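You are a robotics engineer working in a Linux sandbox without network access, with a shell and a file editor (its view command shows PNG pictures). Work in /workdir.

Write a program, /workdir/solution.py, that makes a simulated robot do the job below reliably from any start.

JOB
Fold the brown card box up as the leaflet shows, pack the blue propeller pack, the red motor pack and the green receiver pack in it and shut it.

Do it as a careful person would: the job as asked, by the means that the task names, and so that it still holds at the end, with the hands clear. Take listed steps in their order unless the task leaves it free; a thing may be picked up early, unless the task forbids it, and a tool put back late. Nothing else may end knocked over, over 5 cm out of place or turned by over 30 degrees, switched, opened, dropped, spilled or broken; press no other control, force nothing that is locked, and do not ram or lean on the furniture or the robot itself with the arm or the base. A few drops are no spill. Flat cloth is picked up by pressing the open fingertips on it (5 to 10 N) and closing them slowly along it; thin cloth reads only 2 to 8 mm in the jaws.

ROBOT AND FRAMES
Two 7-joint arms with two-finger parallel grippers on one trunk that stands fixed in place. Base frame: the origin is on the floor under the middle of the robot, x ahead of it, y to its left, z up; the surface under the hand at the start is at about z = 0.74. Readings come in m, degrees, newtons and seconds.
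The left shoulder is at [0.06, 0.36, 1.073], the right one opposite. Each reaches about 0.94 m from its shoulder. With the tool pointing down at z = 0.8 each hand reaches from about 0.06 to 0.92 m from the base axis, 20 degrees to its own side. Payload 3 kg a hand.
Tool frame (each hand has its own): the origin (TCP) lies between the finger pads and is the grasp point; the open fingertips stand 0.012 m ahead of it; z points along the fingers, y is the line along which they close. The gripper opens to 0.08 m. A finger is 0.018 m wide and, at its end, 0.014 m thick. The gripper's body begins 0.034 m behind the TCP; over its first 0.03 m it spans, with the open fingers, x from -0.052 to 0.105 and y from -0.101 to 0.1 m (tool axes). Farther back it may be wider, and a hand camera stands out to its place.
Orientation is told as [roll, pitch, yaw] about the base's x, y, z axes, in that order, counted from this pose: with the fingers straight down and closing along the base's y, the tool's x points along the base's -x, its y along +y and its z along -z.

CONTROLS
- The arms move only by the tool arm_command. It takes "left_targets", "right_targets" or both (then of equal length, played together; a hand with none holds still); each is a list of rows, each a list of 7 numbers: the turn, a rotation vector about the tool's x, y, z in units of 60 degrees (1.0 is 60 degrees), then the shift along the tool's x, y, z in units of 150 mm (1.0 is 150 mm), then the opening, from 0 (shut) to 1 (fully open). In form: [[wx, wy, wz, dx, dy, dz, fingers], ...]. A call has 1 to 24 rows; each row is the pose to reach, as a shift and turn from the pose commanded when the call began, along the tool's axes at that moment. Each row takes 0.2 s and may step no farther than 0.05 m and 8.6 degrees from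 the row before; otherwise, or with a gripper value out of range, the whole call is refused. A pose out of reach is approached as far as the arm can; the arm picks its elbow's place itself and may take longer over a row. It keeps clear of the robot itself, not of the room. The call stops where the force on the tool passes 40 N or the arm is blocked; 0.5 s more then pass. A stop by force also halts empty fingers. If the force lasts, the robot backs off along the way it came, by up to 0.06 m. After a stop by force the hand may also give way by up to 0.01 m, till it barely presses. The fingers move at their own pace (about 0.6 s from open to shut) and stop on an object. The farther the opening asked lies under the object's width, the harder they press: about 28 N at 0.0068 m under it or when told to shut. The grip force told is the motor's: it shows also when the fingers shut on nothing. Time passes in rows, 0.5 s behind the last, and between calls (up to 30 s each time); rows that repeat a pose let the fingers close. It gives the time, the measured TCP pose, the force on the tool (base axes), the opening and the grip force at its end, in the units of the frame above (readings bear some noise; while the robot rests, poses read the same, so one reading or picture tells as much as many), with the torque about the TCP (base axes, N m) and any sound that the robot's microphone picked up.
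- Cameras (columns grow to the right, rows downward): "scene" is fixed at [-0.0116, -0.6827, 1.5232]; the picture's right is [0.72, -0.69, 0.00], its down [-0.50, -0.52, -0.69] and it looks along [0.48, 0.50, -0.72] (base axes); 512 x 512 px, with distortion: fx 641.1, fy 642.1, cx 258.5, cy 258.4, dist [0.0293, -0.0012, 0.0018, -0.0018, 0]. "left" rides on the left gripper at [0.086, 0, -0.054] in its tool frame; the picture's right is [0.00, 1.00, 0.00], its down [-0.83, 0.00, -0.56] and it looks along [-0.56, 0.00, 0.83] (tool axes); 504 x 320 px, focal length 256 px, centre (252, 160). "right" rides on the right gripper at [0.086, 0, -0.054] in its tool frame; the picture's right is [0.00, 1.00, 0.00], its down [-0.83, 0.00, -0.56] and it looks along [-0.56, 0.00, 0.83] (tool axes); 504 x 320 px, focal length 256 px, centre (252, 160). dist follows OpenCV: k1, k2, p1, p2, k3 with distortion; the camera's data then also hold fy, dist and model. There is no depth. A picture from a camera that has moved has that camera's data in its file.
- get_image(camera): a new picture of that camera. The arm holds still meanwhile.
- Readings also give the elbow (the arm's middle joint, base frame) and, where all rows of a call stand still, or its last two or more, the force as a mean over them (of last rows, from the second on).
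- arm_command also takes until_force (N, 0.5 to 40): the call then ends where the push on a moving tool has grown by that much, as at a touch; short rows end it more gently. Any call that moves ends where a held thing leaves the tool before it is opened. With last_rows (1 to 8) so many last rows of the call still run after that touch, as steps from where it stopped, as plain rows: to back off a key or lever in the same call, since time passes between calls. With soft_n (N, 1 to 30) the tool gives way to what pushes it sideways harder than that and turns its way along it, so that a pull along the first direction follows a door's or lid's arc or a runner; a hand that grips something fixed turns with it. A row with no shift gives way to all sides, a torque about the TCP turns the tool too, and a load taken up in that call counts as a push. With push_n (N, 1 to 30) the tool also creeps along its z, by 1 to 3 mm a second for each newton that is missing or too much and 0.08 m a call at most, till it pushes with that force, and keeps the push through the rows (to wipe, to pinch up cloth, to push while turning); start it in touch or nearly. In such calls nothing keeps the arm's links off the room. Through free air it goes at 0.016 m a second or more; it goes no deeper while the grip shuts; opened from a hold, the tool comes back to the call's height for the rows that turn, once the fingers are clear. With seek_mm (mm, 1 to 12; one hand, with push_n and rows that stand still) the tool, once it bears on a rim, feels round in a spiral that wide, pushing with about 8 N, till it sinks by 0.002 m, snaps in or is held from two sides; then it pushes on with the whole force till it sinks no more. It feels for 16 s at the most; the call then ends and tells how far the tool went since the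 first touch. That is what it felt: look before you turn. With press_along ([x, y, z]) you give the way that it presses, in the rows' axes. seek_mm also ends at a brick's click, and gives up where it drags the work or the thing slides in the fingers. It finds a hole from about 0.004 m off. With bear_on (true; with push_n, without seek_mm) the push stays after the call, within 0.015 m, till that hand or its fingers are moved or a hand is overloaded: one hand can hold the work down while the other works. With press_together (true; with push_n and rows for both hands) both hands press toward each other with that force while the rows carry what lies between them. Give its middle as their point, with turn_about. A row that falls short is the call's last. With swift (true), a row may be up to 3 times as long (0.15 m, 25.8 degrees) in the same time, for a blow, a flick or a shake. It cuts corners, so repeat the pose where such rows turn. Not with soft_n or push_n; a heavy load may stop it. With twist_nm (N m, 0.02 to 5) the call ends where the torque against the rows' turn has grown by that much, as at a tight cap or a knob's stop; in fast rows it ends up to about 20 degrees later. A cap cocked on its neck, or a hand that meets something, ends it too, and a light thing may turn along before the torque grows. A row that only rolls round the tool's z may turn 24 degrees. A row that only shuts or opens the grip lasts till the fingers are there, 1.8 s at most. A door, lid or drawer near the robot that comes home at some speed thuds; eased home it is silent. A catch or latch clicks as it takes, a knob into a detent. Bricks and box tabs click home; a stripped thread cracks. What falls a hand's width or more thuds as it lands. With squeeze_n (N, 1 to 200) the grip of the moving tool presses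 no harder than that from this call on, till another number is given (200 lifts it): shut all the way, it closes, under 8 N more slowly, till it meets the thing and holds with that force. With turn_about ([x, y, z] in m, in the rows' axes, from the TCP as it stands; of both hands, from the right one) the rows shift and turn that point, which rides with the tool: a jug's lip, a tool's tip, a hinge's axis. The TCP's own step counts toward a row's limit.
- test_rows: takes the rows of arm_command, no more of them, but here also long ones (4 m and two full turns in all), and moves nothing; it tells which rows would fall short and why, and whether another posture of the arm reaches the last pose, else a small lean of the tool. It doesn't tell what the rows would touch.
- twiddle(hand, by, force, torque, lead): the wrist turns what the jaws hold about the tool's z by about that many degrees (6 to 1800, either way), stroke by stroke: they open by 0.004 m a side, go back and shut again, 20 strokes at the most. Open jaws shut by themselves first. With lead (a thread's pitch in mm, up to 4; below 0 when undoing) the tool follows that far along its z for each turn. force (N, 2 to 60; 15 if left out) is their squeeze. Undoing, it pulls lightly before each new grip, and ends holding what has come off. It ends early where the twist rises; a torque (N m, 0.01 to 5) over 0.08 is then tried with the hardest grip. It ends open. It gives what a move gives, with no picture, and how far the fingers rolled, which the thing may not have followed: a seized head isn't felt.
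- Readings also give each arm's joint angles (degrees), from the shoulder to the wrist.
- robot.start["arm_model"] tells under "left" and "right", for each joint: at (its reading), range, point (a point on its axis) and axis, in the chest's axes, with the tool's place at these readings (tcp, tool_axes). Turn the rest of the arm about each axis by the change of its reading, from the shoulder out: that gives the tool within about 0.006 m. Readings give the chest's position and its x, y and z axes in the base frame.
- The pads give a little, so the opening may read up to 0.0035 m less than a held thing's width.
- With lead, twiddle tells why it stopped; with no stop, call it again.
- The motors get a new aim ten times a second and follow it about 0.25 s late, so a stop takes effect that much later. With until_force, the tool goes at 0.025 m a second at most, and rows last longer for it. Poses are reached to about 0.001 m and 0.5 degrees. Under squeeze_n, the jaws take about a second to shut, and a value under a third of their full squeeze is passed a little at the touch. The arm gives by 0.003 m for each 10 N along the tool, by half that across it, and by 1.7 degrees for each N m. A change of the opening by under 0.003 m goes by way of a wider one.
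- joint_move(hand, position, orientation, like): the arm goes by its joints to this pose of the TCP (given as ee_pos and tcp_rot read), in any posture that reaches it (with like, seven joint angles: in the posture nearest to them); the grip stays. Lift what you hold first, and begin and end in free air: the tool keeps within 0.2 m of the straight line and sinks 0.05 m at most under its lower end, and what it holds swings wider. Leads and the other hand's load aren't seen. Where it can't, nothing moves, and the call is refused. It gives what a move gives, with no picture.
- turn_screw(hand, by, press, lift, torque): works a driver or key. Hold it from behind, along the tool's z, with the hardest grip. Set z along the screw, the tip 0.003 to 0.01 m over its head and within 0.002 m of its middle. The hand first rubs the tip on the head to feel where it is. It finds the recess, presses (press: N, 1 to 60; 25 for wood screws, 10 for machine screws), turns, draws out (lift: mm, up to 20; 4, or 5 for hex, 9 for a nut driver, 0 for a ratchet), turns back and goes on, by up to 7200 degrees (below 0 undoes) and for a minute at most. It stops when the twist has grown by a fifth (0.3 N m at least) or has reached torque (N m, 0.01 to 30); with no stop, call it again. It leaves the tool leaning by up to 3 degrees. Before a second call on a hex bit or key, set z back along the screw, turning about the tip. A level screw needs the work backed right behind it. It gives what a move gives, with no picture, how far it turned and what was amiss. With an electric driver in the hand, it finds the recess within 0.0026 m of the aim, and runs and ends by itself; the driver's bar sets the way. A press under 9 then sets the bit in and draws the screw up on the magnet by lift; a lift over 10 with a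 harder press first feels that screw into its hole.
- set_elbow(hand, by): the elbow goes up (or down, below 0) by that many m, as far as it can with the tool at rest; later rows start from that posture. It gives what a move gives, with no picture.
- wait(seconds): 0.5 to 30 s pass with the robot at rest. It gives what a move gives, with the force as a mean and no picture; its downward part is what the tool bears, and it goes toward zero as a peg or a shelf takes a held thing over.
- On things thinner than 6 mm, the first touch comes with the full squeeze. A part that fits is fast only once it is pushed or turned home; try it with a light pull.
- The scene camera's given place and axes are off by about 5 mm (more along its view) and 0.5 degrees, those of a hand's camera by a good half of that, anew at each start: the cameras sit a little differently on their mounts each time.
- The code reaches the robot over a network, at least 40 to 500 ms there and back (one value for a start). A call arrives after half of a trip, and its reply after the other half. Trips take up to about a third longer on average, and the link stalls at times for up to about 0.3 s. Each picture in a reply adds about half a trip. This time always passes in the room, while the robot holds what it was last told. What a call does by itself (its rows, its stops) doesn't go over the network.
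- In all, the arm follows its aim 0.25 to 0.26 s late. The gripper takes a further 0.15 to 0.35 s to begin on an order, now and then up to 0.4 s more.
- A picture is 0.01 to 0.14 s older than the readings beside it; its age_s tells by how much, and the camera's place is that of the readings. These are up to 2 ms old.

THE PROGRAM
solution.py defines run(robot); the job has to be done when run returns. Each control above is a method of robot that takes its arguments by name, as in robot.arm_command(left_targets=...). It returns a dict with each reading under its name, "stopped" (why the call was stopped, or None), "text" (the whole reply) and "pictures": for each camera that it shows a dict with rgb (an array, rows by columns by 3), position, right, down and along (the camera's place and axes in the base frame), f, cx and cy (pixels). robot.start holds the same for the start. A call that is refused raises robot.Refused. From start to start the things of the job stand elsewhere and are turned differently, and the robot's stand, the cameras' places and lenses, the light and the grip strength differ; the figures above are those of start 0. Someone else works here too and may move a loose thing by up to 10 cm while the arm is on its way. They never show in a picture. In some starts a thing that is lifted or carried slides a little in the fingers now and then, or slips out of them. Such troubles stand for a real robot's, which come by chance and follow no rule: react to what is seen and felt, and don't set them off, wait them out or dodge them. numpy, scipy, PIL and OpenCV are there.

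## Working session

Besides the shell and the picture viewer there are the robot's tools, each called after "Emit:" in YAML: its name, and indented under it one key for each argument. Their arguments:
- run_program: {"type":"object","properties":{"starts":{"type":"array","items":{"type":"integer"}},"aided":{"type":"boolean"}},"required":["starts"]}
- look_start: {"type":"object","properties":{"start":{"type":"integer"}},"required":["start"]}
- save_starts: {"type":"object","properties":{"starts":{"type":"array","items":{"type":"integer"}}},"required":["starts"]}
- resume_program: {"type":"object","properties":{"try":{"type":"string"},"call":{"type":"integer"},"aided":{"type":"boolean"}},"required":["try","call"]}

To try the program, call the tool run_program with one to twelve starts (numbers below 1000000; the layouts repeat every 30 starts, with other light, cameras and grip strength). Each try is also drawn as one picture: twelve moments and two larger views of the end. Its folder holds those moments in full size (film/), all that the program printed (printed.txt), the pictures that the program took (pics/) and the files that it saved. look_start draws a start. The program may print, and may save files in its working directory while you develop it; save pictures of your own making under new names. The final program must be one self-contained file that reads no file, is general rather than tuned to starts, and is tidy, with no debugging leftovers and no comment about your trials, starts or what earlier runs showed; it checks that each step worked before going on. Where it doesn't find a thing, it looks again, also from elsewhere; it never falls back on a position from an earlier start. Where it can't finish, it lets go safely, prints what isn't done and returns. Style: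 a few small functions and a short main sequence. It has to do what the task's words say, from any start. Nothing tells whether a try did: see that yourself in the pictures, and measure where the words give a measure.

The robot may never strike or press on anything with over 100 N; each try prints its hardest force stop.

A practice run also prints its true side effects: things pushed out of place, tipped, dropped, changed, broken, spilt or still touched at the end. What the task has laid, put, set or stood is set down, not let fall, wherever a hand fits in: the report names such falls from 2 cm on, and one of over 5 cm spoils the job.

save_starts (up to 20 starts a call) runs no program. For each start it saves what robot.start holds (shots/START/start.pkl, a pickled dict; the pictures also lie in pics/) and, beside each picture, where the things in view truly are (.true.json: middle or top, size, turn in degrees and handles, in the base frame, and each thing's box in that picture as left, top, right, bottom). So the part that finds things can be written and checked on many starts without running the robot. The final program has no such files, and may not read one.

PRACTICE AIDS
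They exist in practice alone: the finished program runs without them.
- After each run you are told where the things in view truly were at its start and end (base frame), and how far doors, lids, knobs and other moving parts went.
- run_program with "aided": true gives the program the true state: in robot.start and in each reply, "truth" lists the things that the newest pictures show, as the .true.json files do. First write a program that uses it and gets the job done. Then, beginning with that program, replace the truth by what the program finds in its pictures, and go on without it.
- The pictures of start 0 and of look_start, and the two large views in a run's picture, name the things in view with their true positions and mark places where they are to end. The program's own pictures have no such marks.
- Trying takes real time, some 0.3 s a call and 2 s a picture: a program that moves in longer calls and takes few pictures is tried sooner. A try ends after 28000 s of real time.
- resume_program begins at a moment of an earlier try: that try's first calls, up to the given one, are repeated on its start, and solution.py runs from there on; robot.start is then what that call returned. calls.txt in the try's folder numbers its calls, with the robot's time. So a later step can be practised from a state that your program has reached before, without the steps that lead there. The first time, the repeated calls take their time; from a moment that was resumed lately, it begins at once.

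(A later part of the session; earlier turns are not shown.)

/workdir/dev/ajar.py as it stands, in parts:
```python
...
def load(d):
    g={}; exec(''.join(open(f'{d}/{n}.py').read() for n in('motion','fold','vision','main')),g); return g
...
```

Emit:
run_program:
  starts: [360,361,362,363,364,365,366,367,368,369,370,371]

```text
start 360: the program ran to its end; ended at 867 s after 391 calls; force stops 0; side effects: none; picture: runs/147_start360/film.png
truly, at the start (base frame, m): brown card box middle [0.48, -0.162, 0.741], turned -178.0 degrees; blue propeller pack middle [0.34, 0.184, 0.749], turned -122.0 degrees; brown card box inside top [0.48, -0.164, 0.743], turned -178.0 degrees; red motor pack middle [0.422, 0.145, 0.75], turned 77.0 degrees; green receiver pack middle [0.606, 0.153, 0.748], turned 20.0 degrees; brown card box back wall middle [0.484, -0.274, 0.741], turned to -0.0 degrees (shut 90.0, open 0.0); box leaflet middle [0.699, -0.17, 0.873], turned -90.0 degrees; brown card box right side middle [0.383, -0.166, 0.741], turned to -0.0 degrees (shut 90.0, open 0.0); brown card box right back ear middle [0.387, -0.277, 0.741], turned to 0.0 degrees (shut 90.0, open 0.0); brown card box left side middle [0.577, -0.159, 0.741], turned to -0.0 degrees (shut 90.0, open 0.0); brown card box left back ear middle [0.581, -0.27, 0.741], turned to 0.0 degrees (shut 90.0, open 0.0); label carton middle [0.733, -0.225, 1.249], turned -94.0 degrees; lens carton middle [0.733, -0.141, 1.247], turned -89.0 degrees; brown card box lid middle [0.488, -0.381, 0.741], turned to 0.0 degrees (shut 90.0, open 0.0); brown card box front wall middle [0.476, -0.05, 0.741], turned to -0.0 degrees (shut 90.0, open 0.0); light switch middle [0.786, 0.21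, 1.15], turned to 9.0 degrees (shut -9.0, open 9.0)
truly, at the end (base frame, m): brown card box wall top middle [0.411, 0.038, 0.793], turned to 81.7 degrees (shut 90.0, open 0.0); brown card box lid flap middle [0.411, 0.031, 0.773], turned to 90.9 degrees (shut 90.0, open 0.0); brown card box inner wall middle [0.411, 0.034, 0.768], turned to 97.4 degrees (shut 90.0, open 0.0); brown card box front wall middle [0.411, 0.041, 0.767], turned to 89.5 degrees (shut 90.0, open 0.0); brown card box lid middle [0.41, -0.05, 0.793], turned to 89.3 degrees (shut 90.0, open 0.0); brown card box left lid wing middle [0.478, -0.047, 0.773], turned to 87.8 degrees (shut 90.0, open 0.0); brown card box left side middle [0.482, -0.046, 0.767], turned to 89.2 degrees (shut 90.0, open 0.0); brown card box back wall middle [0.409, -0.132, 0.767], turned to 90.3 degrees (shut 90.0, open 0.0); brown card box right lid wing middle [0.342, -0.046, 0.773], turned to 87.8 degrees (shut 90.0, open 0.0); brown card box right side middle [0.338, -0.045, 0.767], turned to 89.2 degrees (shut 90.0, open 0.0); box leaflet middle [0.699, -0.17, 0.873], turned -90.0 degrees; label carton middle [0.733, -0.225, 1.249], turned -94.0 degrees; lens carton middle [0.733, -0.141, 1.247], turned -89.0 degrees; light switch middle [0.786, 0.21, 1.15], turned to 9.0 degrees (shut -9.0, open 9.0)
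truly, parts that move: brown card box back wall turns from 90 (shut) to 0 (open) degrees: -0 at the start, -1 to 90.5 on the way, 90.3 at the end; brown card box right side turns from 90 (shut) to 0 (open) degrees: -0 at the start, -0 to 126.6 on the way, 89.2 at the end; brown card box right back ear turns from 90 (shut) to 0 (open) degrees: 0 at the start, 0 to 166.5 on the way, 89.8 at the end; brown card box left side turns from 90 (shut) to 0 (open) degrees: -0 at the start, -0 to 126 on the way, 89.2 at the end; brown card box left back ear turns from 90 (shut) to 0 (open) degrees: 0 at the start, 0 to 164.9 on the way, 89.8 at the end; brown card box lid turns from 90 (shut) to 0 (open) degrees: 0 at the start, -2.5 to 89.3 on the way, 89.3 at the end; brown card box front wall turns from 90 (shut) to 0 (open) degrees: -0 at the start, -0.2 to 90.5 on the way, 89.5 at the end; light switch turns from -9 (shut) to 9 (open) degrees: 9 at the start, 9 to 9 on the way, 9 at the end
The box is folded, packed and shut.

start 361: the program ran to its end; ended at 1021 s after 444 calls; force stops 0; side effects: none; picture: runs/147_start361/film.png
truly, at the start (base frame, m): brown card box middle [0.411, -0.218, 0.741], turned 171.0 degrees; blue propeller pack middle [0.533, 0.011, 0.749], turned -88.0 degrees; brown card box inside top [0.41, -0.22, 0.743], turned 171.0 degrees; red motor pack middle [0.621, 0.11, 0.75], turned 74.0 degrees; green receiver pack middle [0.472, 0.065, 0.748], turned -75.0 degrees; brown card box left back ear middle [0.488, -0.344, 0.741], turned to 0.0 degrees (shut 90.0, open 0.0); box leaflet middle [0.699, -0.22, 0.873], turned -90.0 degrees; brown card box left lid wing middle [0.46, -0.452, 0.741], turned to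 0.0 degrees (shut 90.0, open 0.0); brown card box left side middle [0.506, -0.234, 0.741], turned to -0.0 degrees (shut 90.0, open 0.0); brown card box back wall middle [0.392, -0.329, 0.741], turned to -0.0 degrees (shut 90.0, open 0.0); brown card box lid middle [0.375, -0.435, 0.741], turned to 0.0 degrees (shut 90.0, open 0.0); brown card box left front ear middle [0.524, -0.123, 0.741], turned to -0.0 degrees (shut 90.0, open 0.0); brown card box right back ear middle [0.297, -0.313, 0.741], turned to 0.0 degrees (shut 90.0, open 0.0); brown card box lid flap middle [0.359, -0.535, 0.741], turned to 0.0 degrees (shut 90.0, open 0.0); brown card box right lid wing middle [0.289, -0.424, 0.741], turned to 0.0 degrees (shut 90.0, open 0.0); brown card box inner wall middle [0.438, -0.051, 0.741], turned to 0.0 degrees (shut 90.0, open 0.0)
truly, at the end (base frame, m): brown card box middle [0.416, -0.052, 0.741], turned -180.0 degrees; brown card box wall top middle [0.415, 0.031, 0.793], turned to 82.5 degrees (shut 90.0, open 0.0); brown card box lid flap middle [0.415, 0.023, 0.774], turned to 88.1 degrees (shut 90.0, open 0.0); brown card box inner wall middle [0.415, 0.027, 0.768], turned to 96.6 degrees (shut 90.0, open 0.0); brown card box front wall middle [0.415, 0.035, 0.767], turned to 89.5 degrees (shut 90.0, open 0.0); brown card box lid middle [0.416, -0.059, 0.794], turned to 91.5 degrees (shut 90.0, open 0.0); brown card box left lid wing middle [0.483, -0.056, 0.774], turned to 89.7 degrees (shut 90.0, open 0.0); brown card box left side middle [0.488, -0.052, 0.767], turned to 89.1 degrees (shut 90.0, open 0.0); brown card box back wall middle [0.416, -0.14, 0.767], turned to 87.6 degrees (shut 90.0, open 0.0); brown card box right lid wing middle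 [0.349, -0.056, 0.774], turned to 89.7 degrees (shut 90.0, open 0.0); brown card box right side middle [0.344, -0.053, 0.767], turned to 89.2 degrees (shut 90.0, open 0.0); box leaflet middle [0.699, -0.22, 0.873], turned -90.0 degrees; bearing carton middle [0.733, -0.012, 1.243], turned -87.0 degrees; skid carton middle [0.733, -0.103, 1.255], turned -92.0 degrees
truly, parts that move: brown card box left back ear turns from 90 (shut) to 0 (open) degrees: 0 at the start, 0 to 166.7 on the way, 90.8 at the end; brown card box left lid wing turns from 90 (shut) to 0 (open) degrees: 0 at the start, 0 to 172 on the way, 89.7 at the end; brown card box left side turns from 90 (shut) to 0 (open) degrees: -0 at the start, -0 to 125.3 on the way, 89.1 at the end; brown card box back wall turns from 90 (shut) to 0 (open) degrees: -0 at the start, -0.9 to 90.5 on the way, 87.6 at the end; brown card box lid turns from 90 (shut) to 0 (open) degrees: 0 at the start, -2.2 to 91.5 on the way, 91.5 at the end; brown card box left front ear turns from 90 (shut) to 0 (open) degrees: -0 at the start, -0 to 165.9 on the way, 89.6 at the end; brown card box right back ear turns from 90 (shut) to 0 (open) degrees: 0 at the start, 0 to 167.7 on the way, 89.4 at the end; brown card box lid flap turns from 90 (shut) to 0 (open) degrees: 0 at the start, -4.9 to 114.9 on the way, 88.1 at the end
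While trying to turn up the flap's edge: a move was stopped: stopped in row 5 (left hand): the arm was blocked (hand on something outside); the commanded pose is now the measured one
The box is folded, packed and shut.

start 362: the program ran to its end; ended at 886 s after 393 calls; force stops 2, the hardest at 40 N; side effects: none; picture: runs/147_start362/film.png
truly, at the start (base frame, m): brown card box middle [0.43, 0.003, 0.741], turned 156.0 degrees; blue propeller pack middle [0.381, 0.242, 0.749], turned 68.0 degrees; brown card box inside top [0.429, 0.001, 0.743], turned 156.0 degrees; red motor pack middle [0.475, 0.25, 0.75], turned -87.0 degrees; green receiver pack middle [0.629, 0.213, 0.748], turned -129.0 degrees; box leaflet middle [0.699, -0.07, 0.873], turned -90.0 degrees; brown card box left side middle [0.519, -0.036, 0.741], turned to -0.0 degrees (shut 90.0, open 0.0); brown card box left front ear middle [0.564, 0.067, 0.741], turned to -0.0 degrees (shut 90.0, open 0.0); brown card box left back ear middle [0.474, -0.139, 0.741], turned to 0.0 degrees (shut 90.0, open 0.0); brown card box front wall middle [0.475, 0.105, 0.741], turned to -0.0 degrees (shut 90.0, open 0.0); brown card box wall top middle [0.486, 0.132, 0.741], turned to -0.0 degrees (shut 90.0, open 0.0); brown card box inner wall middle [0.498, 0.158, 0.741], turned to -0.0 degrees (shut 90.0, open 0.0); brown card box back wall middle [0.385, -0.1, 0.741], turned to -0.0 degrees (shut 90.0, open 0.0); brown card box right front ear middle [0.386, 0.145, 0.741], turned to -0.0 degrees (shut 90.0, open 0.0); brown card box right side middle [0.341, 0.042, 0.741], turned to -0.0 degrees (shut 90.0, open 0.0); brown card box left lid wing middle [0.42, -0.236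, 0.741], turned to 0.0 degrees (shut 90.0, open 0.0)
truly, at the end (base frame, m): brown card box wall top middle [0.422, 0.082, 0.793], turned to 81.6 degrees (shut 90.0, open 0.0); brown card box lid flap middle [0.422, 0.075, 0.773], turned to 90.8 degrees (shut 90.0, open 0.0); brown card box inner wall middle [0.422, 0.078, 0.768], turned to 97.5 degrees (shut 90.0, open 0.0); brown card box front wall middle [0.423, 0.085, 0.767], turned to 89.5 degrees (shut 90.0, open 0.0); brown card box lid middle [0.417, -0.007, 0.793], turned to 89.3 degrees (shut 90.0, open 0.0); brown card box left lid wing middle [0.484, -0.007, 0.774], turned to 89.4 degrees (shut 90.0, open 0.0); brown card box back wall middle [0.411, -0.088, 0.767], turned to 90.0 degrees (shut 90.0, open 0.0); brown card box left side middle [0.489, -0.006, 0.767], turned to 89.1 degrees (shut 90.0, open 0.0); brown card box right lid wing middle [0.35, 0.001, 0.774], turned to 89.1 degrees (shut 90.0, open 0.0); brown card box right side middle [0.345, 0.003, 0.767], turned to 89.1 degrees (shut 90.0, open 0.0); box leaflet middle [0.699, -0.07, 0.873], turned -90.0 degrees
truly, parts that move: brown card box left side turns from 90 (shut) to 0 (open) degrees: -0 at the start, -0 to 125.9 on the way, 89.1 at the end; brown card box left front ear turns from 90 (shut) to 0 (open) degrees: -0 at the start, -0 to 165.3 on the way, 89.6 at the end; brown card box left back ear turns from 90 (shut) to 0 (open) degrees: 0 at the start, 0 to 166.6 on the way, 89.8 at the end; brown card box front wall turns from 90 (shut) to 0 (open) degrees: -0 at the start, -0.5 to 90.5 on the way, 89.5 at the end; brown card box wall top turns from 90 (shut) to 0 (open) degrees: -0 at the start, -0.2 to 90.3 on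 the way, 81.6 at the end; brown card box inner wall turns from 90 (shut) to 0 (open) degrees: -0 at the start, -0 to 103 on the way, 97.5 at the end; brown card box back wall turns from 90 (shut) to 0 (open) degrees: -0 at the start, -0.6 to 90.5 on the way, 90 at the end; brown card box right front ear turns from 90 (shut) to 0 (open) degrees: -0 at the start, -0 to 165.8 on the way, 89.6 at the end
The box is folded, packed and shut.

start 363: the program ran to its end; ended at 908 s after 397 calls; force stops 1, the hardest at 40 N; side effects: none; picture: runs/147_start363/film.png
truly, at the start (base frame, m): brown card box middle [0.489, -0.171, 0.741], turned 156.0 degrees; blue propeller pack middle [0.393, 0.142, 0.749], turned -132.0 degrees; brown card box inside top [0.489, -0.173, 0.743], turned 156.0 degrees; red motor pack middle [0.453, 0.06, 0.75], turned -4.0 degrees; green receiver pack middle [0.548, 0.127, 0.748], turned 104.0 degrees; brown card box left back ear middle [0.534, -0.313, 0.741], turned to 0.0 degrees (shut 90.0, open 0.0); brown card box left side middle [0.578, -0.21, 0.741], turned to -0.0 degrees (shut 90.0, open 0.0); brown card box back wall middle [0.444, -0.274, 0.741], turned to -0.0 degrees (shut 90.0, open 0.0); brown card box left lid wing middle [0.48, -0.41, 0.741], turned to 0.0 degrees (shut 90.0, open 0.0); box leaflet middle [0.749, -0.163, 0.873], turned -90.0 degrees; brown card box lid middle [0.402, -0.372, 0.741], turned to -0.0 degrees (shut 90.0, open 0.0); label carton middle [0.783, -0.225, 1.249], turned -94.0 degrees; brown card box right back ear middle [0.356, -0.235, 0.741], turned to 0.0 degrees (shut 90.0, open 0.0); brown card box left front ear middle [0.623, -0.107, 0.741], turned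 to -0.0 degrees (shut 90.0, open 0.0); brown card box right side middle [0.4, -0.133, 0.741], turned to -0.0 degrees (shut 90.0, open 0.0); lens carton middle [0.783, -0.141, 1.247], turned -89.0 degrees
truly, at the end (base frame, m): brown card box wall top middle [0.476, 0.053, 0.793], turned to 81.8 degrees (shut 90.0, open 0.0); brown card box lid flap middle [0.476, 0.046, 0.773], turned to 90.9 degrees (shut 90.0, open 0.0); brown card box inner wall middle [0.476, 0.05, 0.768], turned to 97.3 degrees (shut 90.0, open 0.0); brown card box front wall middle [0.476, 0.057, 0.767], turned to 89.5 degrees (shut 90.0, open 0.0); brown card box lid middle [0.471, -0.035, 0.793], turned to 89.3 degrees (shut 90.0, open 0.0); brown card box left lid wing middle [0.539, -0.035, 0.773], turned to 87.8 degrees (shut 90.0, open 0.0); brown card box back wall middle [0.466, -0.116, 0.767], turned to 90.3 degrees (shut 90.0, open 0.0); brown card box left side middle [0.543, -0.034, 0.767], turned to 89.2 degrees (shut 90.0, open 0.0); brown card box right lid wing middle [0.404, -0.027, 0.773], turned to 89.5 degrees (shut 90.0, open 0.0); brown card box right side middle [0.399, -0.026, 0.767], turned to 89.2 degrees (shut 90.0, open 0.0); box leaflet middle [0.749, -0.163, 0.873], turned -90.0 degrees; label carton middle [0.783, -0.225, 1.249], turned -94.0 degrees; lens carton middle [0.783, -0.141, 1.247], turned -89.0 degrees; light switch middle [0.836, 0.21, 1.15], turned to 9.0 degrees (shut -9.0, open 9.0)
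truly, parts that move: brown card box left back ear turns from 90 (shut) to 0 (open) degrees: 0 at the start, 0 to 166.3 on the way, 89.8 at the end; brown card box left side turns from 90 (shut) to 0 (open) degrees: -0 at the start, -0 to 125.8 on the way, 89.2 at the end; brown card box back wall turns from 90 (shut) to 0 (open) degrees: -0 at the start, -0.5 to 90.5 on the way, 90.3 at the end; brown card box left lid wing turns from 90 (shut) to 0 (open) degrees: 0 at the start, 0 to 170.3 on the way, 87.8 at the end; brown card box lid turns from 90 (shut) to 0 (open) degrees: -0 at the start, -2.3 to 89.3 on the way, 89.3 at the end; brown card box right back ear turns from 90 (shut) to 0 (open) degrees: 0 at the start, 0 to 167.8 on the way, 89.8 at the end; brown card box left front ear turns from 90 (shut) to 0 (open) degrees: -0 at the start, -0 to 166.2 on the way, 89.6 at the end; brown card box right side turns from 90 (shut) to 0 (open) degrees: -0 at the start, -0 to 126.1 on the way, 89.2 at the end
The box is folded, packed and shut.

start 364: the program ran to its end; ended at 965 s after 420 calls; force stops 1, the hardest at 40 N; side effects: none; picture: runs/147_start364/film.png
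truly, at the start (base frame, m): brown card box middle [0.467, -0.169, 0.741], turned -168.0 degrees; blue propeller pack middle [0.471, 0.108, 0.749], turned -59.0 degrees; brown card box inside top [0.468, -0.171, 0.743], turned -168.0 degrees; red motor pack middle [0.585, 0.129, 0.75], turned 164.0 degrees; green receiver pack middle [0.589, 0.049, 0.748], turned 128.0 degrees; brown card box back wall middle [0.492, -0.279, 0.741], turned to -0.0 degrees (shut 90.0, open 0.0); brown card box left back ear middle [0.586, -0.257, 0.741], turned to 0.0 degrees (shut 90.0, open 0.0); brown card box right back ear middle [0.397, -0.299, 0.741], turned to 0.0 degrees (shut 90.0, open 0.0); brown card box left side middle [0.562, -0.148, 0.741], turned to -0.0 degrees (shut 90.0, open 0.0); brown card box right side middle [0.373, -0.19, 0.741], turned to -0.0 degrees (shut 90.0, open 0.0); brown card box lid middle [0.515, -0.383, 0.741], turned to 0.0 degrees (shut 90.0, open 0.0); box leaflet middle [0.749, -0.22, 0.873], turned -90.0 degrees; brown card box left lid wing middle [0.6, -0.368, 0.741], turned to 0.0 degrees (shut 90.0, open 0.0); brown card box right lid wing middle [0.431, -0.405, 0.741], turned to 0.0 degrees (shut 90.0, open 0.0); brown card box front wall middle [0.443, -0.059, 0.741], turned to -0.0 degrees (shut 90.0, open 0.0); brown card box left front ear middle [0.538, -0.038, 0.741], turned to -0.0 degrees (shut 90.0, open 0.0)
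truly, at the end (base frame, m): brown card box middle [0.461, -0.025, 0.741], turned 179.0 degrees; brown card box wall top middle [0.462, 0.059, 0.793], turned to 83.1 degrees (shut 90.0, open 0.0); brown card box lid flap middle [0.462, 0.051, 0.775], turned to 88.1 degrees (shut 90.0, open 0.0); brown card box inner wall middle [0.462, 0.055, 0.768], turned to 96.1 degrees (shut 90.0, open 0.0); brown card box lid middle [0.461, -0.032, 0.794], turned to 91.4 degrees (shut 90.0, open 0.0); brown card box front wall middle [0.462, 0.062, 0.767], turned to 89.5 degrees (shut 90.0, open 0.0); brown card box left lid wing middle [0.529, -0.029, 0.774], turned to 88.8 degrees (shut 90.0, open 0.0); brown card box left side middle [0.533, -0.025, 0.767], turned to 89.1 degrees (shut 90.0, open 0.0); brown card box back wall middle [0.46, -0.112, 0.767], turned to 87.5 degrees (shut 90.0, open 0.0); brown card box right lid wing middle [0.394, -0.027, 0.774], turned to 89.2 degrees (shut 90.0, open 0.0); brown card box right side middle [0.389, -0.024, 0.767], turned to 89.1 degrees (shut 90.0, open 0.0); box leaflet middle [0.749, -0.22, 0.873], turned -90.0 degrees
truly, parts that move: brown card box back wall turns from 90 (shut) to 0 (open) degrees: -0 at the start, -0.6 to 90.5 on the way, 87.5 at the end; brown card box left back ear turns from 90 (shut) to 0 (open) degrees: 0 at the start, 0 to 167.1 on the way, 89.6 at the end; brown card box right back ear turns from 90 (shut) to 0 (open) degrees: 0 at the start, 0 to 166.4 on the way, 89.6 at the end; brown card box left side turns from 90 (shut) to 0 (open) degrees: -0 at the start, -0 to 124.7 on the way, 89.1 at the end; brown card box right side turns from 90 (shut) to 0 (open) degrees: -0 at the start, -0.1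 to 129.1 on the way, 89.1 at the end; brown card box lid turns from 90 (shut) to 0 (open) degrees: 0 at the start, -2.4 to 91.4 on the way, 91.4 at the end; brown card box left lid wing turns from 90 (shut) to 0 (open) degrees: 0 at the start, 0 to 172 on the way, 88.8 at the end; brown card box right lid wing turns from 90 (shut) to 0 (open) degrees: 0 at the start, 0 to 172 on the way, 89.2 at the end
The box is folded, packed and shut.

start 365: the program ran to its end; ended at 987 s after 396 calls; force stops 1, the hardest at 40 N; side effects: none; picture: runs/147_start365/film.png
truly, at the start (base frame, m): brown card box middle [0.473, -0.14, 0.741], turned 179.0 degrees; blue propeller pack middle [0.391, 0.129, 0.749], turned -26.0 degrees; brown card box inside top [0.473, -0.141, 0.743], turned 179.0 degrees; red motor pack middle [0.551, 0.09, 0.75], turned -56.0 degrees; green receiver pack middle [0.579, 0.172, 0.748], turned -29.0 degrees; brown card box back wall middle [0.472, -0.252, 0.741], turned to -0.0 degrees (shut 90.0, open 0.0); brown card box right side middle [0.376, -0.139, 0.741], turned to -0.0 degrees (shut 90.0, open 0.0); brown card box right back ear middle [0.375, -0.25, 0.741], turned to 0.0 degrees (shut 90.0, open 0.0); brown card box left side middle [0.57, -0.14, 0.741], turned to -0.0 degrees (shut 90.0, open 0.0); brown card box left back ear middle [0.569, -0.252, 0.741], turned to 0.0 degrees (shut 90.0, open 0.0); box leaflet middle [0.699, -0.17, 0.873], turned -90.0 degrees; brown card box front wall middle [0.474, -0.027, 0.741], turned to -0.0 degrees (shut 90.0, open 0.0); brown card box right front ear middle [0.377, -0.026, 0.741], turned to -0.0 degrees (shut 90.0, open 0.0); brown card box lid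 middle [0.471, -0.359, 0.741], turned to 0.0 degrees (shut 90.0, open 0.0); brown card box wall top middle [0.474, 0.002, 0.741], turned to -0.0 degrees (shut 90.0, open 0.0); brown card box left front ear middle [0.571, -0.028, 0.741], turned to -0.0 degrees (shut 90.0, open 0.0)
truly, at the end (base frame, m): brown card box wall top middle [0.413, 0.028, 0.793], turned to 81.5 degrees (shut 90.0, open 0.0); brown card box lid flap middle [0.413, 0.02, 0.773], turned to 88.6 degrees (shut 90.0, open 0.0); brown card box inner wall middle [0.413, 0.024, 0.768], turned to 97.6 degrees (shut 90.0, open 0.0); brown card box front wall middle [0.413, 0.031, 0.767], turned to 89.5 degrees (shut 90.0, open 0.0); brown card box lid middle [0.413, -0.062, 0.793], turned to 91.1 degrees (shut 90.0, open 0.0); brown card box left lid wing middle [0.479, -0.059, 0.774], turned to 90.0 degrees (shut 90.0, open 0.0); brown card box left side middle [0.484, -0.056, 0.767], turned to 89.2 degrees (shut 90.0, open 0.0); brown card box back wall middle [0.412, -0.143, 0.767], turned to 88.2 degrees (shut 90.0, open 0.0); brown card box right lid wing middle [0.346, -0.059, 0.774], turned to 90.1 degrees (shut 90.0, open 0.0); brown card box right side middle [0.341, -0.056, 0.767], turned to 89.2 degrees (shut 90.0, open 0.0); box leaflet middle [0.699, -0.17, 0.873], turned -90.0 degrees
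truly, parts that move: brown card box back wall turns from 90 (shut) to 0 (open) degrees: -0 at the start, -0.8 to 90.5 on the way, 88.2 at the end; brown card box right side turns from 90 (shut) to 0 (open) degrees: -0 at the start, -0.1 to 118.9 on the way, 89.2 at the end; brown card box right back ear turns from 90 (shut) to 0 (open) degrees: 0 at the start, 0 to 166.5 on the way, 89.5 at the end; brown card box left side turns from 90 (shut) to 0 (open) degrees: -0 at the start, -0 to 125.6 on the way, 89.2 at the end; brown card box left back ear turns from 90 (shut) to 0 (open) degrees: 0 at the start, 0 to 166.5 on the way, 89.5 at the end; brown card box front wall turns from 90 (shut) to 0 (open) degrees: -0 at the start, -0.6 to 90.5 on the way, 89.5 at the end; brown card box right front ear turns from 90 (shut) to 0 (open) degrees: -0 at the start, -0 to 165.3 on the way, 89.6 at the end; brown card box lid turns from 90 (shut) to 0 (open) degrees: 0 at the start, -3.3 to 91.1 on the way, 91.1 at the end
While trying to turn up the flap's edge: a move was stopped: stopped in row 5 (left hand): the arm was blocked (hand on something outside); the commanded pose is now the measured one
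The box is folded, packed and shut.

start 366: the program ran to its end; ended at 924 s after 407 calls; force stops 2, the hardest at 40 N; side effects: none; picture: runs/147_start366/film.png
truly, at the start (base frame, m): brown card box middle [0.482, -0.015, 0.741], turned 162.0 degrees; blue propeller pack middle [0.401, 0.175, 0.749], turned -174.0 degrees; brown card box inside top [0.481, -0.017, 0.743], turned 162.0 degrees; red motor pack middle [0.513, 0.232, 0.75], turned 68.0 degrees; green receiver pack middle [0.673, 0.172, 0.748], turned -143.0 degrees; brown card box back wall middle [0.447, -0.122, 0.741], turned to -0.0 degrees (shut 90.0, open 0.0); brown card box left back ear middle [0.54, -0.151, 0.741], turned to 0.0 degrees (shut 90.0, open 0.0); brown card box left side middle [0.574, -0.045, 0.741], turned to -0.0 degrees (shut 90.0, open 0.0); brown card box right back ear middle [0.355, -0.092, 0.741], turned to 0.0 degrees (shut 90.0, open 0.0); brown card box right side middle [0.39, 0.015, 0.741], turned to -0.0 degrees (shut 90.0, open 0.0); brown card box lid middle [0.415, -0.224, 0.741], turned to 0.0 degrees (shut 90.0, open 0.0); brown card box front wall middle [0.517, 0.092, 0.741], turned to -0.0 degrees (shut 90.0, open 0.0); brown card box left lid wing middle [0.496, -0.254, 0.741], turned to 0.0 degrees (shut 90.0, open 0.0); box leaflet middle [0.749, -0.12, 0.873], turned -90.0 degrees; brown card box left front ear middle [0.609, 0.062, 0.741], turned to -0.0 degrees (shut 90.0, open 0.0); brown card box right lid wing middle [0.331, -0.2, 0.741], turned to 0.0 degrees (shut 90.0, open 0.0)
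truly, at the end (base frame, m): brown card box middle [0.469, 0.004, 0.741], turned 177.0 degrees; brown card box wall top middle [0.473, 0.087, 0.793], turned to 85.6 degrees (shut 90.0, open 0.0); brown card box lid flap middle [0.473, 0.079, 0.772], turned to 87.2 degrees (shut 90.0, open 0.0); brown card box inner wall middle [0.473, 0.083, 0.768], turned to 93.6 degrees (shut 90.0, open 0.0); brown card box front wall middle [0.473, 0.09, 0.767], turned to 89.4 degrees (shut 90.0, open 0.0); brown card box lid middle [0.469, -0.003, 0.792], turned to 92.4 degrees (shut 90.0, open 0.0); brown card box left lid wing middle [0.537, -0.003, 0.773], turned to 88.1 degrees (shut 90.0, open 0.0); brown card box left side middle [0.541, 0.0, 0.767], turned to 89.3 degrees (shut 90.0, open 0.0); brown card box back wall middle [0.465, -0.084, 0.767], turned to 87.5 degrees (shut 90.0, open 0.0); brown card box right lid wing middle [0.402, 0.003, 0.773], turned to 88.8 degrees (shut 90.0, open 0.0); brown card box right side middle [0.397, 0.007, 0.767], turned to 89.3 degrees (shut 90.0, open 0.0); box leaflet middle [0.749, -0.12, 0.873], turned -90.0 degrees
truly, parts that move: brown card box back wall turns from 90 (shut) to 0 (open) degrees: -0 at the start, -0.6 to 90.5 on the way, 87.5 at the end; brown card box left back ear turns from 90 (shut) to 0 (open) degrees: 0 at the start, 0 to 166.8 on the way, 89.6 at the end; brown card box left side turns from 90 (shut) to 0 (open) degrees: -0 at the start, -0 to 127.2 on the way, 89.3 at the end; brown card box right back ear turns from 90 (shut) to 0 (open) degrees: 0 at the start, 0 to 166.9 on the way, 89.6 at the end; brown card box right side turns from 90 (shut) to 0 (open) degrees: -0 at the start, -0.5 to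 128.4 on the way, 89.3 at the end; brown card box lid turns from 90 (shut) to 0 (open) degrees: 0 at the start, -2.2 to 92.4 on the way, 92.4 at the end; brown card box front wall turns from 90 (shut) to 0 (open) degrees: -0 at the start, -0.2 to 90.5 on the way, 89.4 at the end; brown card box left lid wing turns from 90 (shut) to 0 (open) degrees: 0 at the start, 0 to 170.7 on the way, 88.1 at the end
The box is folded, packed and shut.

start 367: the program ran to its end; ended at 940 s after 428 calls; force stops 0; side effects: none; picture: runs/147_start367/film.png
truly, at the start (base frame, m): brown card box middle [0.358, -0.147, 0.741], turned -169.0 degrees; blue propeller pack middle [0.345, 0.102, 0.749], turned 32.0 degrees; brown card box inside top [0.358, -0.149, 0.743], turned -169.0 degrees; red motor pack middle [0.434, 0.057, 0.75], turned -14.0 degrees; green receiver pack middle [0.55, 0.115, 0.748], turned -161.0 degrees; connector carton middle [0.683, -0.407, 1.24], turned -92.0 degrees; lamp strip carton middle [0.683, -0.317, 1.262], turned -87.0 degrees; box leaflet middle [0.642, -0.232, 0.873], turned -90.0 degrees; damper carton middle [0.683, -0.492, 1.251], turned -89.0 degrees; lens carton middle [0.683, -0.141, 1.247], turned -89.0 degrees; brown card box left lid wing middle [0.487, -0.348, 0.741], turned to 0.0 degrees (shut 90.0, open 0.0); bearing carton middle [0.683, 0.038, 1.243], turned -87.0 degrees; brown card box left back ear middle [0.475, -0.238, 0.741], turned to 0.0 degrees (shut 90.0, open 0.0); brown card box lid middle [0.401, -0.362, 0.741], turned to 0.0 degrees (shut 90.0, open 0.0); brown card box left front ear middle [0.431, -0.018, 0.741], turned to -0.0 degrees (shut 90.0, open 0.0); brown card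 box lid flap middle [0.421, -0.462, 0.741], turned to 0.0 degrees (shut 90.0, open 0.0)
truly, at the end (base frame, m): brown card box wall top middle [0.363, 0.127, 0.793], turned to 81.0 degrees (shut 90.0, open 0.0); brown card box lid flap middle [0.363, 0.119, 0.772], turned to 89.9 degrees (shut 90.0, open 0.0); brown card box inner wall middle [0.363, 0.123, 0.768], turned to 98.1 degrees (shut 90.0, open 0.0); brown card box front wall middle [0.363, 0.13, 0.767], turned to 89.5 degrees (shut 90.0, open 0.0); brown card box lid middle [0.363, 0.038, 0.793], turned to 90.1 degrees (shut 90.0, open 0.0); brown card box left lid wing middle [0.431, 0.041, 0.773], turned to 89.3 degrees (shut 90.0, open 0.0); brown card box left side middle [0.435, 0.043, 0.767], turned to 89.2 degrees (shut 90.0, open 0.0); brown card box back wall middle [0.363, -0.044, 0.767], turned to 89.6 degrees (shut 90.0, open 0.0); brown card box right lid wing middle [0.296, 0.041, 0.773], turned to 89.0 degrees (shut 90.0, open 0.0); brown card box right back ear middle [0.32, -0.04, 0.767], turned to 89.8 degrees (shut 90.0, open 0.0); brown card box right side middle [0.291, 0.043, 0.767], turned to 89.2 degrees (shut 90.0, open 0.0); box leaflet middle [0.642, -0.232, 0.873], turned -90.0 degrees; light switch middle [0.736, 0.21, 1.15], turned to 9.0 degrees (shut -9.0, open 9.0); lens carton middle [0.683, -0.141, 1.247], turned -89.0 degrees; label carton middle [0.683, -0.225, 1.249], turned -94.0 degrees; bearing carton middle [0.683, 0.038, 1.243], turned -87.0 degrees
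truly, parts that move: brown card box left lid wing turns from 90 (shut) to 0 (open) degrees: 0 at the start, 0 to 172 on the way, 89.3 at the end; brown card box left back ear turns from 90 (shut) to 0 (open) degrees: 0 at the start, 0 to 166.8 on the way, 89.6 at the end; brown card box lid turns from 90 (shut) to 0 (open) degrees: 0 at the start, -2.8 to 90.1 on the way, 90.1 at the end; brown card box left front ear turns from 90 (shut) to 0 (open) degrees: -0 at the start, -0 to 166.3 on the way, 89.6 at the end; brown card box lid flap turns from 90 (shut) to 0 (open) degrees: 0 at the start, -3.5 to 112.7 on the way, 89.9 at the end; brown card box back wall turns from 90 (shut) to 0 (open) degrees: -0 at the start, -0.5 to 90.5 on the way, 89.6 at the end; brown card box inner wall turns from 90 (shut) to 0 (open) degrees: 0 at the start, 0 to 104.6 on the way, 98.1 at the end; brown card box wall top turns from 90 (shut) to 0 (open) degrees: -0 at the start, -0.1 to 96.5 on the way, 81 at the end
While trying to pack the blue propeller pack: the blue propeller pack is not in the fingers
The box is folded, packed and shut.

start 368: the program ran to its end; ended at 972 s after 392 calls; force stops 2, the hardest at 40 N; side effects: none; picture: runs/147_start368/film.png
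truly, at the start (base frame, m): brown card box middle [0.467, -0.104, 0.741], turned -175.0 degrees; blue propeller pack middle [0.387, 0.23, 0.749], turned 150.0 degrees; brown card box inside top [0.467, -0.106, 0.743], turned -175.0 degrees; red motor pack middle [0.594, 0.15, 0.75], turned -180.0 degrees; green receiver pack middle [0.479, 0.168, 0.748], turned 114.0 degrees; brown card box back wall middle [0.477, -0.216, 0.741], turned to -0.0 degrees (shut 90.0, open 0.0); brown card box right side middle [0.37, -0.112, 0.741], turned to -0.0 degrees (shut 90.0, open 0.0); brown card box right back ear middle [0.38, -0.224, 0.741], turned to 0.0 degrees (shut 90.0, open 0.0); brown card box left side middle [0.564, -0.096, 0.741], turned to -0.0 degrees (shut 90.0, open 0.0); brown card box left back ear middle [0.573, -0.207, 0.741], turned to 0.0 degrees (shut 90.0, open 0.0); box leaflet middle [0.699, -0.12, 0.873], turned -90.0 degrees; brown card box front wall middle [0.458, 0.008, 0.741], turned to -0.0 degrees (shut 90.0, open 0.0); brown card box lid middle [0.486, -0.323, 0.741], turned to 0.0 degrees (shut 90.0, open 0.0); brown card box right front ear middle [0.361, 0.0, 0.741], turned to -0.0 degrees (shut 90.0, open 0.0); brown card box right lid wing middle [0.399, -0.333, 0.741], turned to 0.0 degrees (shut 90.0, open 0.0); brown card box wall top middle [0.455, 0.037, 0.741], turned to -0.0 degrees (shut 90.0, open 0.0)
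truly, at the end (base frame, m): brown card box wall top middle [0.416, 0.032, 0.793], turned to 84.2 degrees (shut 90.0, open 0.0); brown card box lid flap middle [0.416, 0.025, 0.773], turned to 89.6 degrees (shut 90.0, open 0.0); brown card box inner wall middle [0.416, 0.028, 0.768], turned to 94.9 degrees (shut 90.0, open 0.0); brown card box front wall middle [0.416, 0.035, 0.767], turned to 89.5 degrees (shut 90.0, open 0.0); brown card box lid middle [0.414, -0.057, 0.793], turned to 90.4 degrees (shut 90.0, open 0.0); brown card box left lid wing middle [0.481, -0.055, 0.773], turned to 90.7 degrees (shut 90.0, open 0.0); brown card box left side middle [0.486, -0.053, 0.767], turned to 89.2 degrees (shut 90.0, open 0.0); brown card box back wall middle [0.413, -0.138, 0.767], turned to 89.3 degrees (shut 90.0, open 0.0); brown card box right lid wing middle [0.347, -0.052, 0.773], turned to 89.1 degrees (shut 90.0, open 0.0); brown card box right back ear middle [0.37, -0.134, 0.767], turned to 89.5 degrees (shut 90.0, open 0.0); brown card box right side middle [0.343, -0.05, 0.767], turned to 89.2 degrees (shut 90.0, open 0.0); box leaflet middle [0.699, -0.12, 0.873], turned -90.0 degrees
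truly, parts that move: brown card box back wall turns from 90 (shut) to 0 (open) degrees: -0 at the start, -0.6 to 90.5 on the way, 89.3 at the end; brown card box right side turns from 90 (shut) to 0 (open) degrees: -0 at the start, -0 to 128.7 on the way, 89.2 at the end; brown card box right back ear turns from 90 (shut) to 0 (open) degrees: 0 at the start, 0 to 167 on the way, 89.5 at the end; brown card box left side turns from 90 (shut) to 0 (open) degrees: -0 at the start, -0 to 128.1 on the way, 89.2 at the end; brown card box left back ear turns from 90 (shut) to 0 (open) degrees: 0 at the start, 0 to 166.3 on the way, 89.5 at the end; brown card box front wall turns from 90 (shut) to 0 (open) degrees: -0 at the start, -0.5 to 90.5 on the way, 89.5 at the end; brown card box lid turns from 90 (shut) to 0 (open) degrees: 0 at the start, -2.7 to 90.4 on the way, 90.4 at the end; brown card box right front ear turns from 90 (shut) to 0 (open) degrees: -0 at the start, -0 to 167 on the way, 89.6 at the end
The box is folded, packed and shut.

start 369: the program ran to its end; ended at 1048 s after 414 calls; force stops 0; side effects: none; picture: runs/147_start369/film.png
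truly, at the start (base frame, m): brown card box middle [0.502, -0.188, 0.741], turned -177.0 degrees; blue propeller pack middle [0.666, 0.072, 0.749], turned 75.0 degrees; brown card box inside top [0.502, -0.19, 0.743], turned -177.0 degrees; red motor pack middle [0.398, 0.06, 0.75], turned 99.0 degrees; green receiver pack middle [0.561, 0.085, 0.748], turned -19.0 degrees; brown card box right side middle [0.405, -0.194, 0.741], turned to -0.0 degrees (shut 90.0, open 0.0); brown card box back wall middle [0.508, -0.3, 0.741], turned to -0.0 degrees (shut 90.0, open 0.0); brown card box left side middle [0.599, -0.182, 0.741], turned to -0.0 degrees (shut 90.0, open 0.0); brown card box front wall middle [0.495, -0.076, 0.741], turned to -0.0 degrees (shut 90.0, open 0.0); brown card box right back ear middle [0.412, -0.305, 0.741], turned to 0.0 degrees (shut 90.0, open 0.0); brown card box right front ear middle [0.398, -0.081, 0.741], turned to -0.0 degrees (shut 90.0, open 0.0); brown card box wall top middle [0.494, -0.047, 0.741], turned to -0.0 degrees (shut 90.0, open 0.0); brown card box left back ear middle [0.605, -0.294, 0.741], turned to 0.0 degrees (shut 90.0, open 0.0); brown card box left front ear middle [0.592, -0.07, 0.741], turned to -0.0 degrees (shut 90.0, open 0.0); box leaflet middle [0.749, -0.27, 0.873], turned -90.0 degrees; brown card box inner wall middle [0.492, -0.019, 0.741], turned to 0.0 degrees (shut 90.0, open 0.0)
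truly, at the end (base frame, m): brown card box wall top middle [0.468, 0.052, 0.793], turned to 82.8 degrees (shut 90.0, open 0.0); brown card box lid flap middle [0.467, 0.045, 0.773], turned to 90.9 degrees (shut 90.0, open 0.0); brown card box inner wall middle [0.467, 0.048, 0.768], turned to 96.3 degrees (shut 90.0, open 0.0); brown card box front wall middle [0.468, 0.056, 0.767], turned to 89.5 degrees (shut 90.0, open 0.0); brown card box lid middle [0.465, -0.036, 0.793], turned to 89.3 degrees (shut 90.0, open 0.0); brown card box left lid wing middle [0.533, -0.034, 0.773], turned to 89.5 degrees (shut 90.0, open 0.0); brown card box back wall middle [0.463, -0.118, 0.767], turned to 90.3 degrees (shut 90.0, open 0.0); brown card box left side middle [0.537, -0.033, 0.767], turned to 89.2 degrees (shut 90.0, open 0.0); brown card box right lid wing middle [0.399, -0.031, 0.773], turned to 90.3 degrees (shut 90.0, open 0.0); brown card box right side middle [0.394, -0.029, 0.767], turned to 89.2 degrees (shut 90.0, open 0.0); box leaflet middle [0.749, -0.27, 0.873], turned -90.0 degrees; light switch middle [0.836, 0.11, 1.15], turned to 9.0 degrees (shut -9.0, open 9.0); lens carton middle [0.783, -0.241, 1.247], turned -89.0 degrees; label carton middle [0.783, -0.325, 1.249], turned -94.0 degrees
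truly, parts that move: brown card box right side turns from 90 (shut) to 0 (open) degrees: -0 at the start, -0 to 129.2 on the way, 89.2 at the end; brown card box back wall turns from 90 (shut) to 0 (open) degrees: -0 at the start, -0.7 to 90.5 on the way, 90.3 at the end; brown card box left side turns from 90 (shut) to 0 (open) degrees: -0 at the start, -0 to 126.2 on the way, 89.2 at the end; brown card box front wall turns from 90 (shut) to 0 (open) degrees: -0 at the start, -0.5 to 90.5 on the way, 89.5 at the end; brown card box right back ear turns from 90 (shut) to 0 (open) degrees: 0 at the start, 0 to 166.1 on the way, 89.8 at the end; brown card box right front ear turns from 90 (shut) to 0 (open) degrees: -0 at the start, -0 to 166.8 on the way, 89.6 at the end; brown card box wall top turns from 90 (shut) to 0 (open) degrees: -0 at the start, -0.1 to 97.5 on the way, 82.8 at the end; brown card box left back ear turns from 90 (shut) to 0 (open) degrees: 0 at the start, 0 to 166 on the way, 89.8 at the end
The box is folded, packed and shut.

start 370: the program ran to its end; ended at 1006 s after 445 calls; force stops 1, the hardest at 40 N; side effects: none; picture: runs/147_start370/film.png
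truly, at the start (base frame, m): brown card box middle [0.391, -0.208, 0.741], turned -174.0 degrees; blue propeller pack middle [0.362, 0.103, 0.749], turned 23.0 degrees; brown card box inside top [0.391, -0.209, 0.743], turned -174.0 degrees; red motor pack middle [0.542, 0.076, 0.75], turned -159.0 degrees; green receiver pack middle [0.574, 0.143, 0.748], turned 0.0 degrees; label carton middle [0.683, -0.225, 1.249], turned -94.0 degrees; lamp strip carton middle [0.683, -0.317, 1.262], turned -87.0 degrees; connector carton middle [0.683, -0.407, 1.24], turned -92.0 degrees; box leaflet middle [0.635, -0.201, 0.873], turned -90.0 degrees; brown card box left back ear middle [0.5, -0.308, 0.741], turned to 0.0 degrees (shut 90.0, open 0.0); brown card box left side middle [0.488, -0.197, 0.741], turned to -0.0 degrees (shut 90.0, open 0.0); brown card box back wall middle [0.404, -0.319, 0.741], turned to -0.0 degrees (shut 90.0, open 0.0); brown card box left lid wing middle [0.502, -0.42, 0.741], turned to 0.0 degrees (shut 90.0, open 0.0); brown card box lid middle [0.415, -0.426, 0.741], turned to 0.0 degrees (shut 90.0, open 0.0); brown card box left front ear middle [0.475, -0.085, 0.741], turned to -0.0 degrees (shut 90.0, open 0.0); brown card box right back ear middle [0.307, -0.329, 0.741], turned to 0.0 degrees (shut 90.0, open 0.0)
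truly, at the end (base frame, m): brown card box wall top middle [0.351, 0.129, 0.793], turned to 80.8 degrees (shut 90.0, open 0.0); brown card box lid flap middle [0.35, 0.122, 0.774], turned to 91.1 degrees (shut 90.0, open 0.0); brown card box inner wall middle [0.351, 0.125, 0.768], turned to 98.2 degrees (shut 90.0, open 0.0); brown card box front wall middle [0.351, 0.132, 0.767], turned to 89.5 degrees (shut 90.0, open 0.0); brown card box lid middle [0.349, 0.041, 0.794], turned to 89.0 degrees (shut 90.0, open 0.0); brown card box left lid wing middle [0.416, 0.043, 0.774], turned to 89.6 degrees (shut 90.0, open 0.0); brown card box left side middle [0.421, 0.044, 0.767], turned to 89.1 degrees (shut 90.0, open 0.0); brown card box back wall middle [0.347, -0.041, 0.767], turned to 90.2 degrees (shut 90.0, open 0.0); brown card box right lid wing middle [0.281, 0.046, 0.774], turned to 88.9 degrees (shut 90.0, open 0.0); brown card box right side middle [0.277, 0.047, 0.767], turned to 89.1 degrees (shut 90.0, open 0.0); box leaflet middle [0.635, -0.201, 0.873], turned -90.0 degrees; label carton middle [0.683, -0.225, 1.249], turned -94.0 degrees
truly, parts that move: brown card box left back ear turns from 90 (shut) to 0 (open) degrees: 0 at the start, 0 to 166.6 on the way, 89.7 at the end; brown card box left side turns from 90 (shut) to 0 (open) degrees: -0 at the start, -0 to 126.7 on the way, 89.1 at the end; brown card box back wall turns from 90 (shut) to 0 (open) degrees: -0 at the start, -1 to 90.5 on the way, 90.2 at the end; brown card box left lid wing turns from 90 (shut) to 0 (open) degrees: 0 at the start, 0 to 172 on the way, 89.6 at the end; brown card box lid turns from 90 (shut) to 0 (open) degrees: 0 at the start, -3.6 to 89 on the way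, 89 at the end; brown card box left front ear turns from 90 (shut) to 0 (open) degrees: -0 at the start, -0 to 165.4 on the way, 89.6 at the end; brown card box right back ear turns from 90 (shut) to 0 (open) degrees: 0 at the start, 0 to 168.1 on the way, 89.7 at the end; brown card box inner wall turns from 90 (shut) to 0 (open) degrees: 0 at the start, 0 to 103.4 on the way, 98.2 at the end
The box is folded, packed and shut.

start 371: the program ran to its end; ended at 1086 s after 405 calls; force stops 2, the hardest at 46 N; side effects: none; picture: runs/147_start371/film.png
truly, at the start (base frame, m): brown card box middle [0.471, -0.012, 0.741], turned 173.0 degrees; blue propeller pack middle [0.431, 0.246, 0.749], turned 149.0 degrees; brown card box inside top [0.471, -0.013, 0.743], turned 173.0 degrees; red motor pack middle [0.523, 0.285, 0.75], turned -91.0 degrees; green receiver pack middle [0.609, 0.233, 0.748], turned -31.0 degrees; brown card box back wall middle [0.457, -0.123, 0.741], turned to -0.0 degrees (shut 90.0, open 0.0); brown card box left back ear middle [0.554, -0.134, 0.741], turned to 0.0 degrees (shut 90.0, open 0.0); brown card box left side middle [0.567, -0.023, 0.741], turned to -0.0 degrees (shut 90.0, open 0.0); brown card box right back ear middle [0.361, -0.111, 0.741], turned to 0.0 degrees (shut 90.0, open 0.0); brown card box right side middle [0.374, 0.0, 0.741], turned to -0.0 degrees (shut 90.0, open 0.0); brown card box lid middle [0.444, -0.229, 0.741], turned to 0.0 degrees (shut 90.0, open 0.0); box leaflet middle [0.749, -0.07, 0.873], turned -90.0 degrees; brown card box left lid wing middle [0.53, -0.243, 0.741], turned to 0.0 degrees (shut 90.0, open 0.0); brown card box front wall middle [0.484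, 0.1, 0.741], turned to -0.0 degrees (shut 90.0, open 0.0); brown card box right lid wing middle [0.358, -0.222, 0.741], turned to 0.0 degrees (shut 90.0, open 0.0); brown card box left front ear middle [0.581, 0.088, 0.741], turned to -0.0 degrees (shut 90.0, open 0.0)
truly, at the end (base frame, m): brown card box middle [0.474, 0.032, 0.741], turned 176.0 degrees; brown card box wall top middle [0.479, 0.116, 0.793], turned to 90.1 degrees (shut 90.0, open 0.0); brown card box lid flap middle [0.479, 0.107, 0.774], turned to 87.8 degrees (shut 90.0, open 0.0); brown card box front wall middle [0.48, 0.119, 0.767], turned to 89.4 degrees (shut 90.0, open 0.0); brown card box inner wall middle [0.479, 0.112, 0.767], turned to 89.1 degrees (shut 90.0, open 0.0); brown card box lid middle [0.474, 0.025, 0.794], turned to 91.7 degrees (shut 90.0, open 0.0); brown card box left lid wing middle [0.541, 0.025, 0.774], turned to 90.2 degrees (shut 90.0, open 0.0); brown card box back wall middle [0.469, -0.055, 0.767], turned to 87.5 degrees (shut 90.0, open 0.0); brown card box left side middle [0.545, 0.028, 0.767], turned to 91.1 degrees (shut 90.0, open 0.0); brown card box right lid wing middle [0.407, 0.033, 0.774], turned to 90.3 degrees (shut 90.0, open 0.0); brown card box right side middle [0.403, 0.037, 0.767], turned to 90.9 degrees (shut 90.0, open 0.0); box leaflet middle [0.749, -0.07, 0.873], turned -90.0 degrees
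truly, parts that move: brown card box back wall turns from 90 (shut) to 0 (open) degrees: -0 at the start, -0.4 to 90.5 on the way, 87.5 at the end; brown card box left back ear turns from 90 (shut) to 0 (open) degrees: 0 at the start, 0 to 167.1 on the way, 89.5 at the end; brown card box left side turns from 90 (shut) to 0 (open) degrees: -0 at the start, -0 to 125.4 on the way, 91.1 at the end; brown card box right back ear turns from 90 (shut) to 0 (open) degrees: 0 at the start, 0 to 167.4 on the way, 89.5 at the end; brown card box right side turns from 90 (shut) to 0 (open) degrees: -0 at the start, -1.4 to 129.2 on the way, 90.9 at the end; brown card box lid turns from 90 (shut) to 0 (open) degrees: 0 at the start, -1.3 to 91.7 on the way, 91.7 at the end; brown card box left lid wing turns from 90 (shut) to 0 (open) degrees: 0 at the start, 0 to 172 on the way, 90.2 at the end; brown card box front wall turns from 90 (shut) to 0 (open) degrees: -0 at the start, -0.6 to 90.5 on the way, 89.4 at the end
While trying to shut the lid: the flap came down on the front wall
The box is folded, packed and shut.
```

```bash
cd /workdir; cat > dev/ends.py <<'E'
import sys,glob,json,cv2,numpy as np
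ims=[]
for r in sorted(glob.glob(f'runs/{sys.argv[1]}_*')):
    L=sorted(glob.glob(r+'/pics/*_left.png')); J=[json.load(open(f.replace('.png','.json'))) for f in L]
    k=next((i for i,j in enumerate(J) if i>15 and j['along'][1]<-0.4 and 0.93<j['position'][2]<0.96),len(L)-1)
    for f in (L[k-1],L[-1]):
        im=cv2.imread(f)[30:250,30:280].copy(); cv2.putText(im,r[-3:],(3,14),0,0.5,(0,0,255),1); ims.append(im)
while len(ims)%6: ims.append(0*ims[0])
cv2.imwrite('/tmp/ends.png',np.vstack([np.hstack(ims[i:i+6]) for i in range(0,len(ims),6)]))
E
python3 dev/ends.py 147
```

```text
(no output)
```

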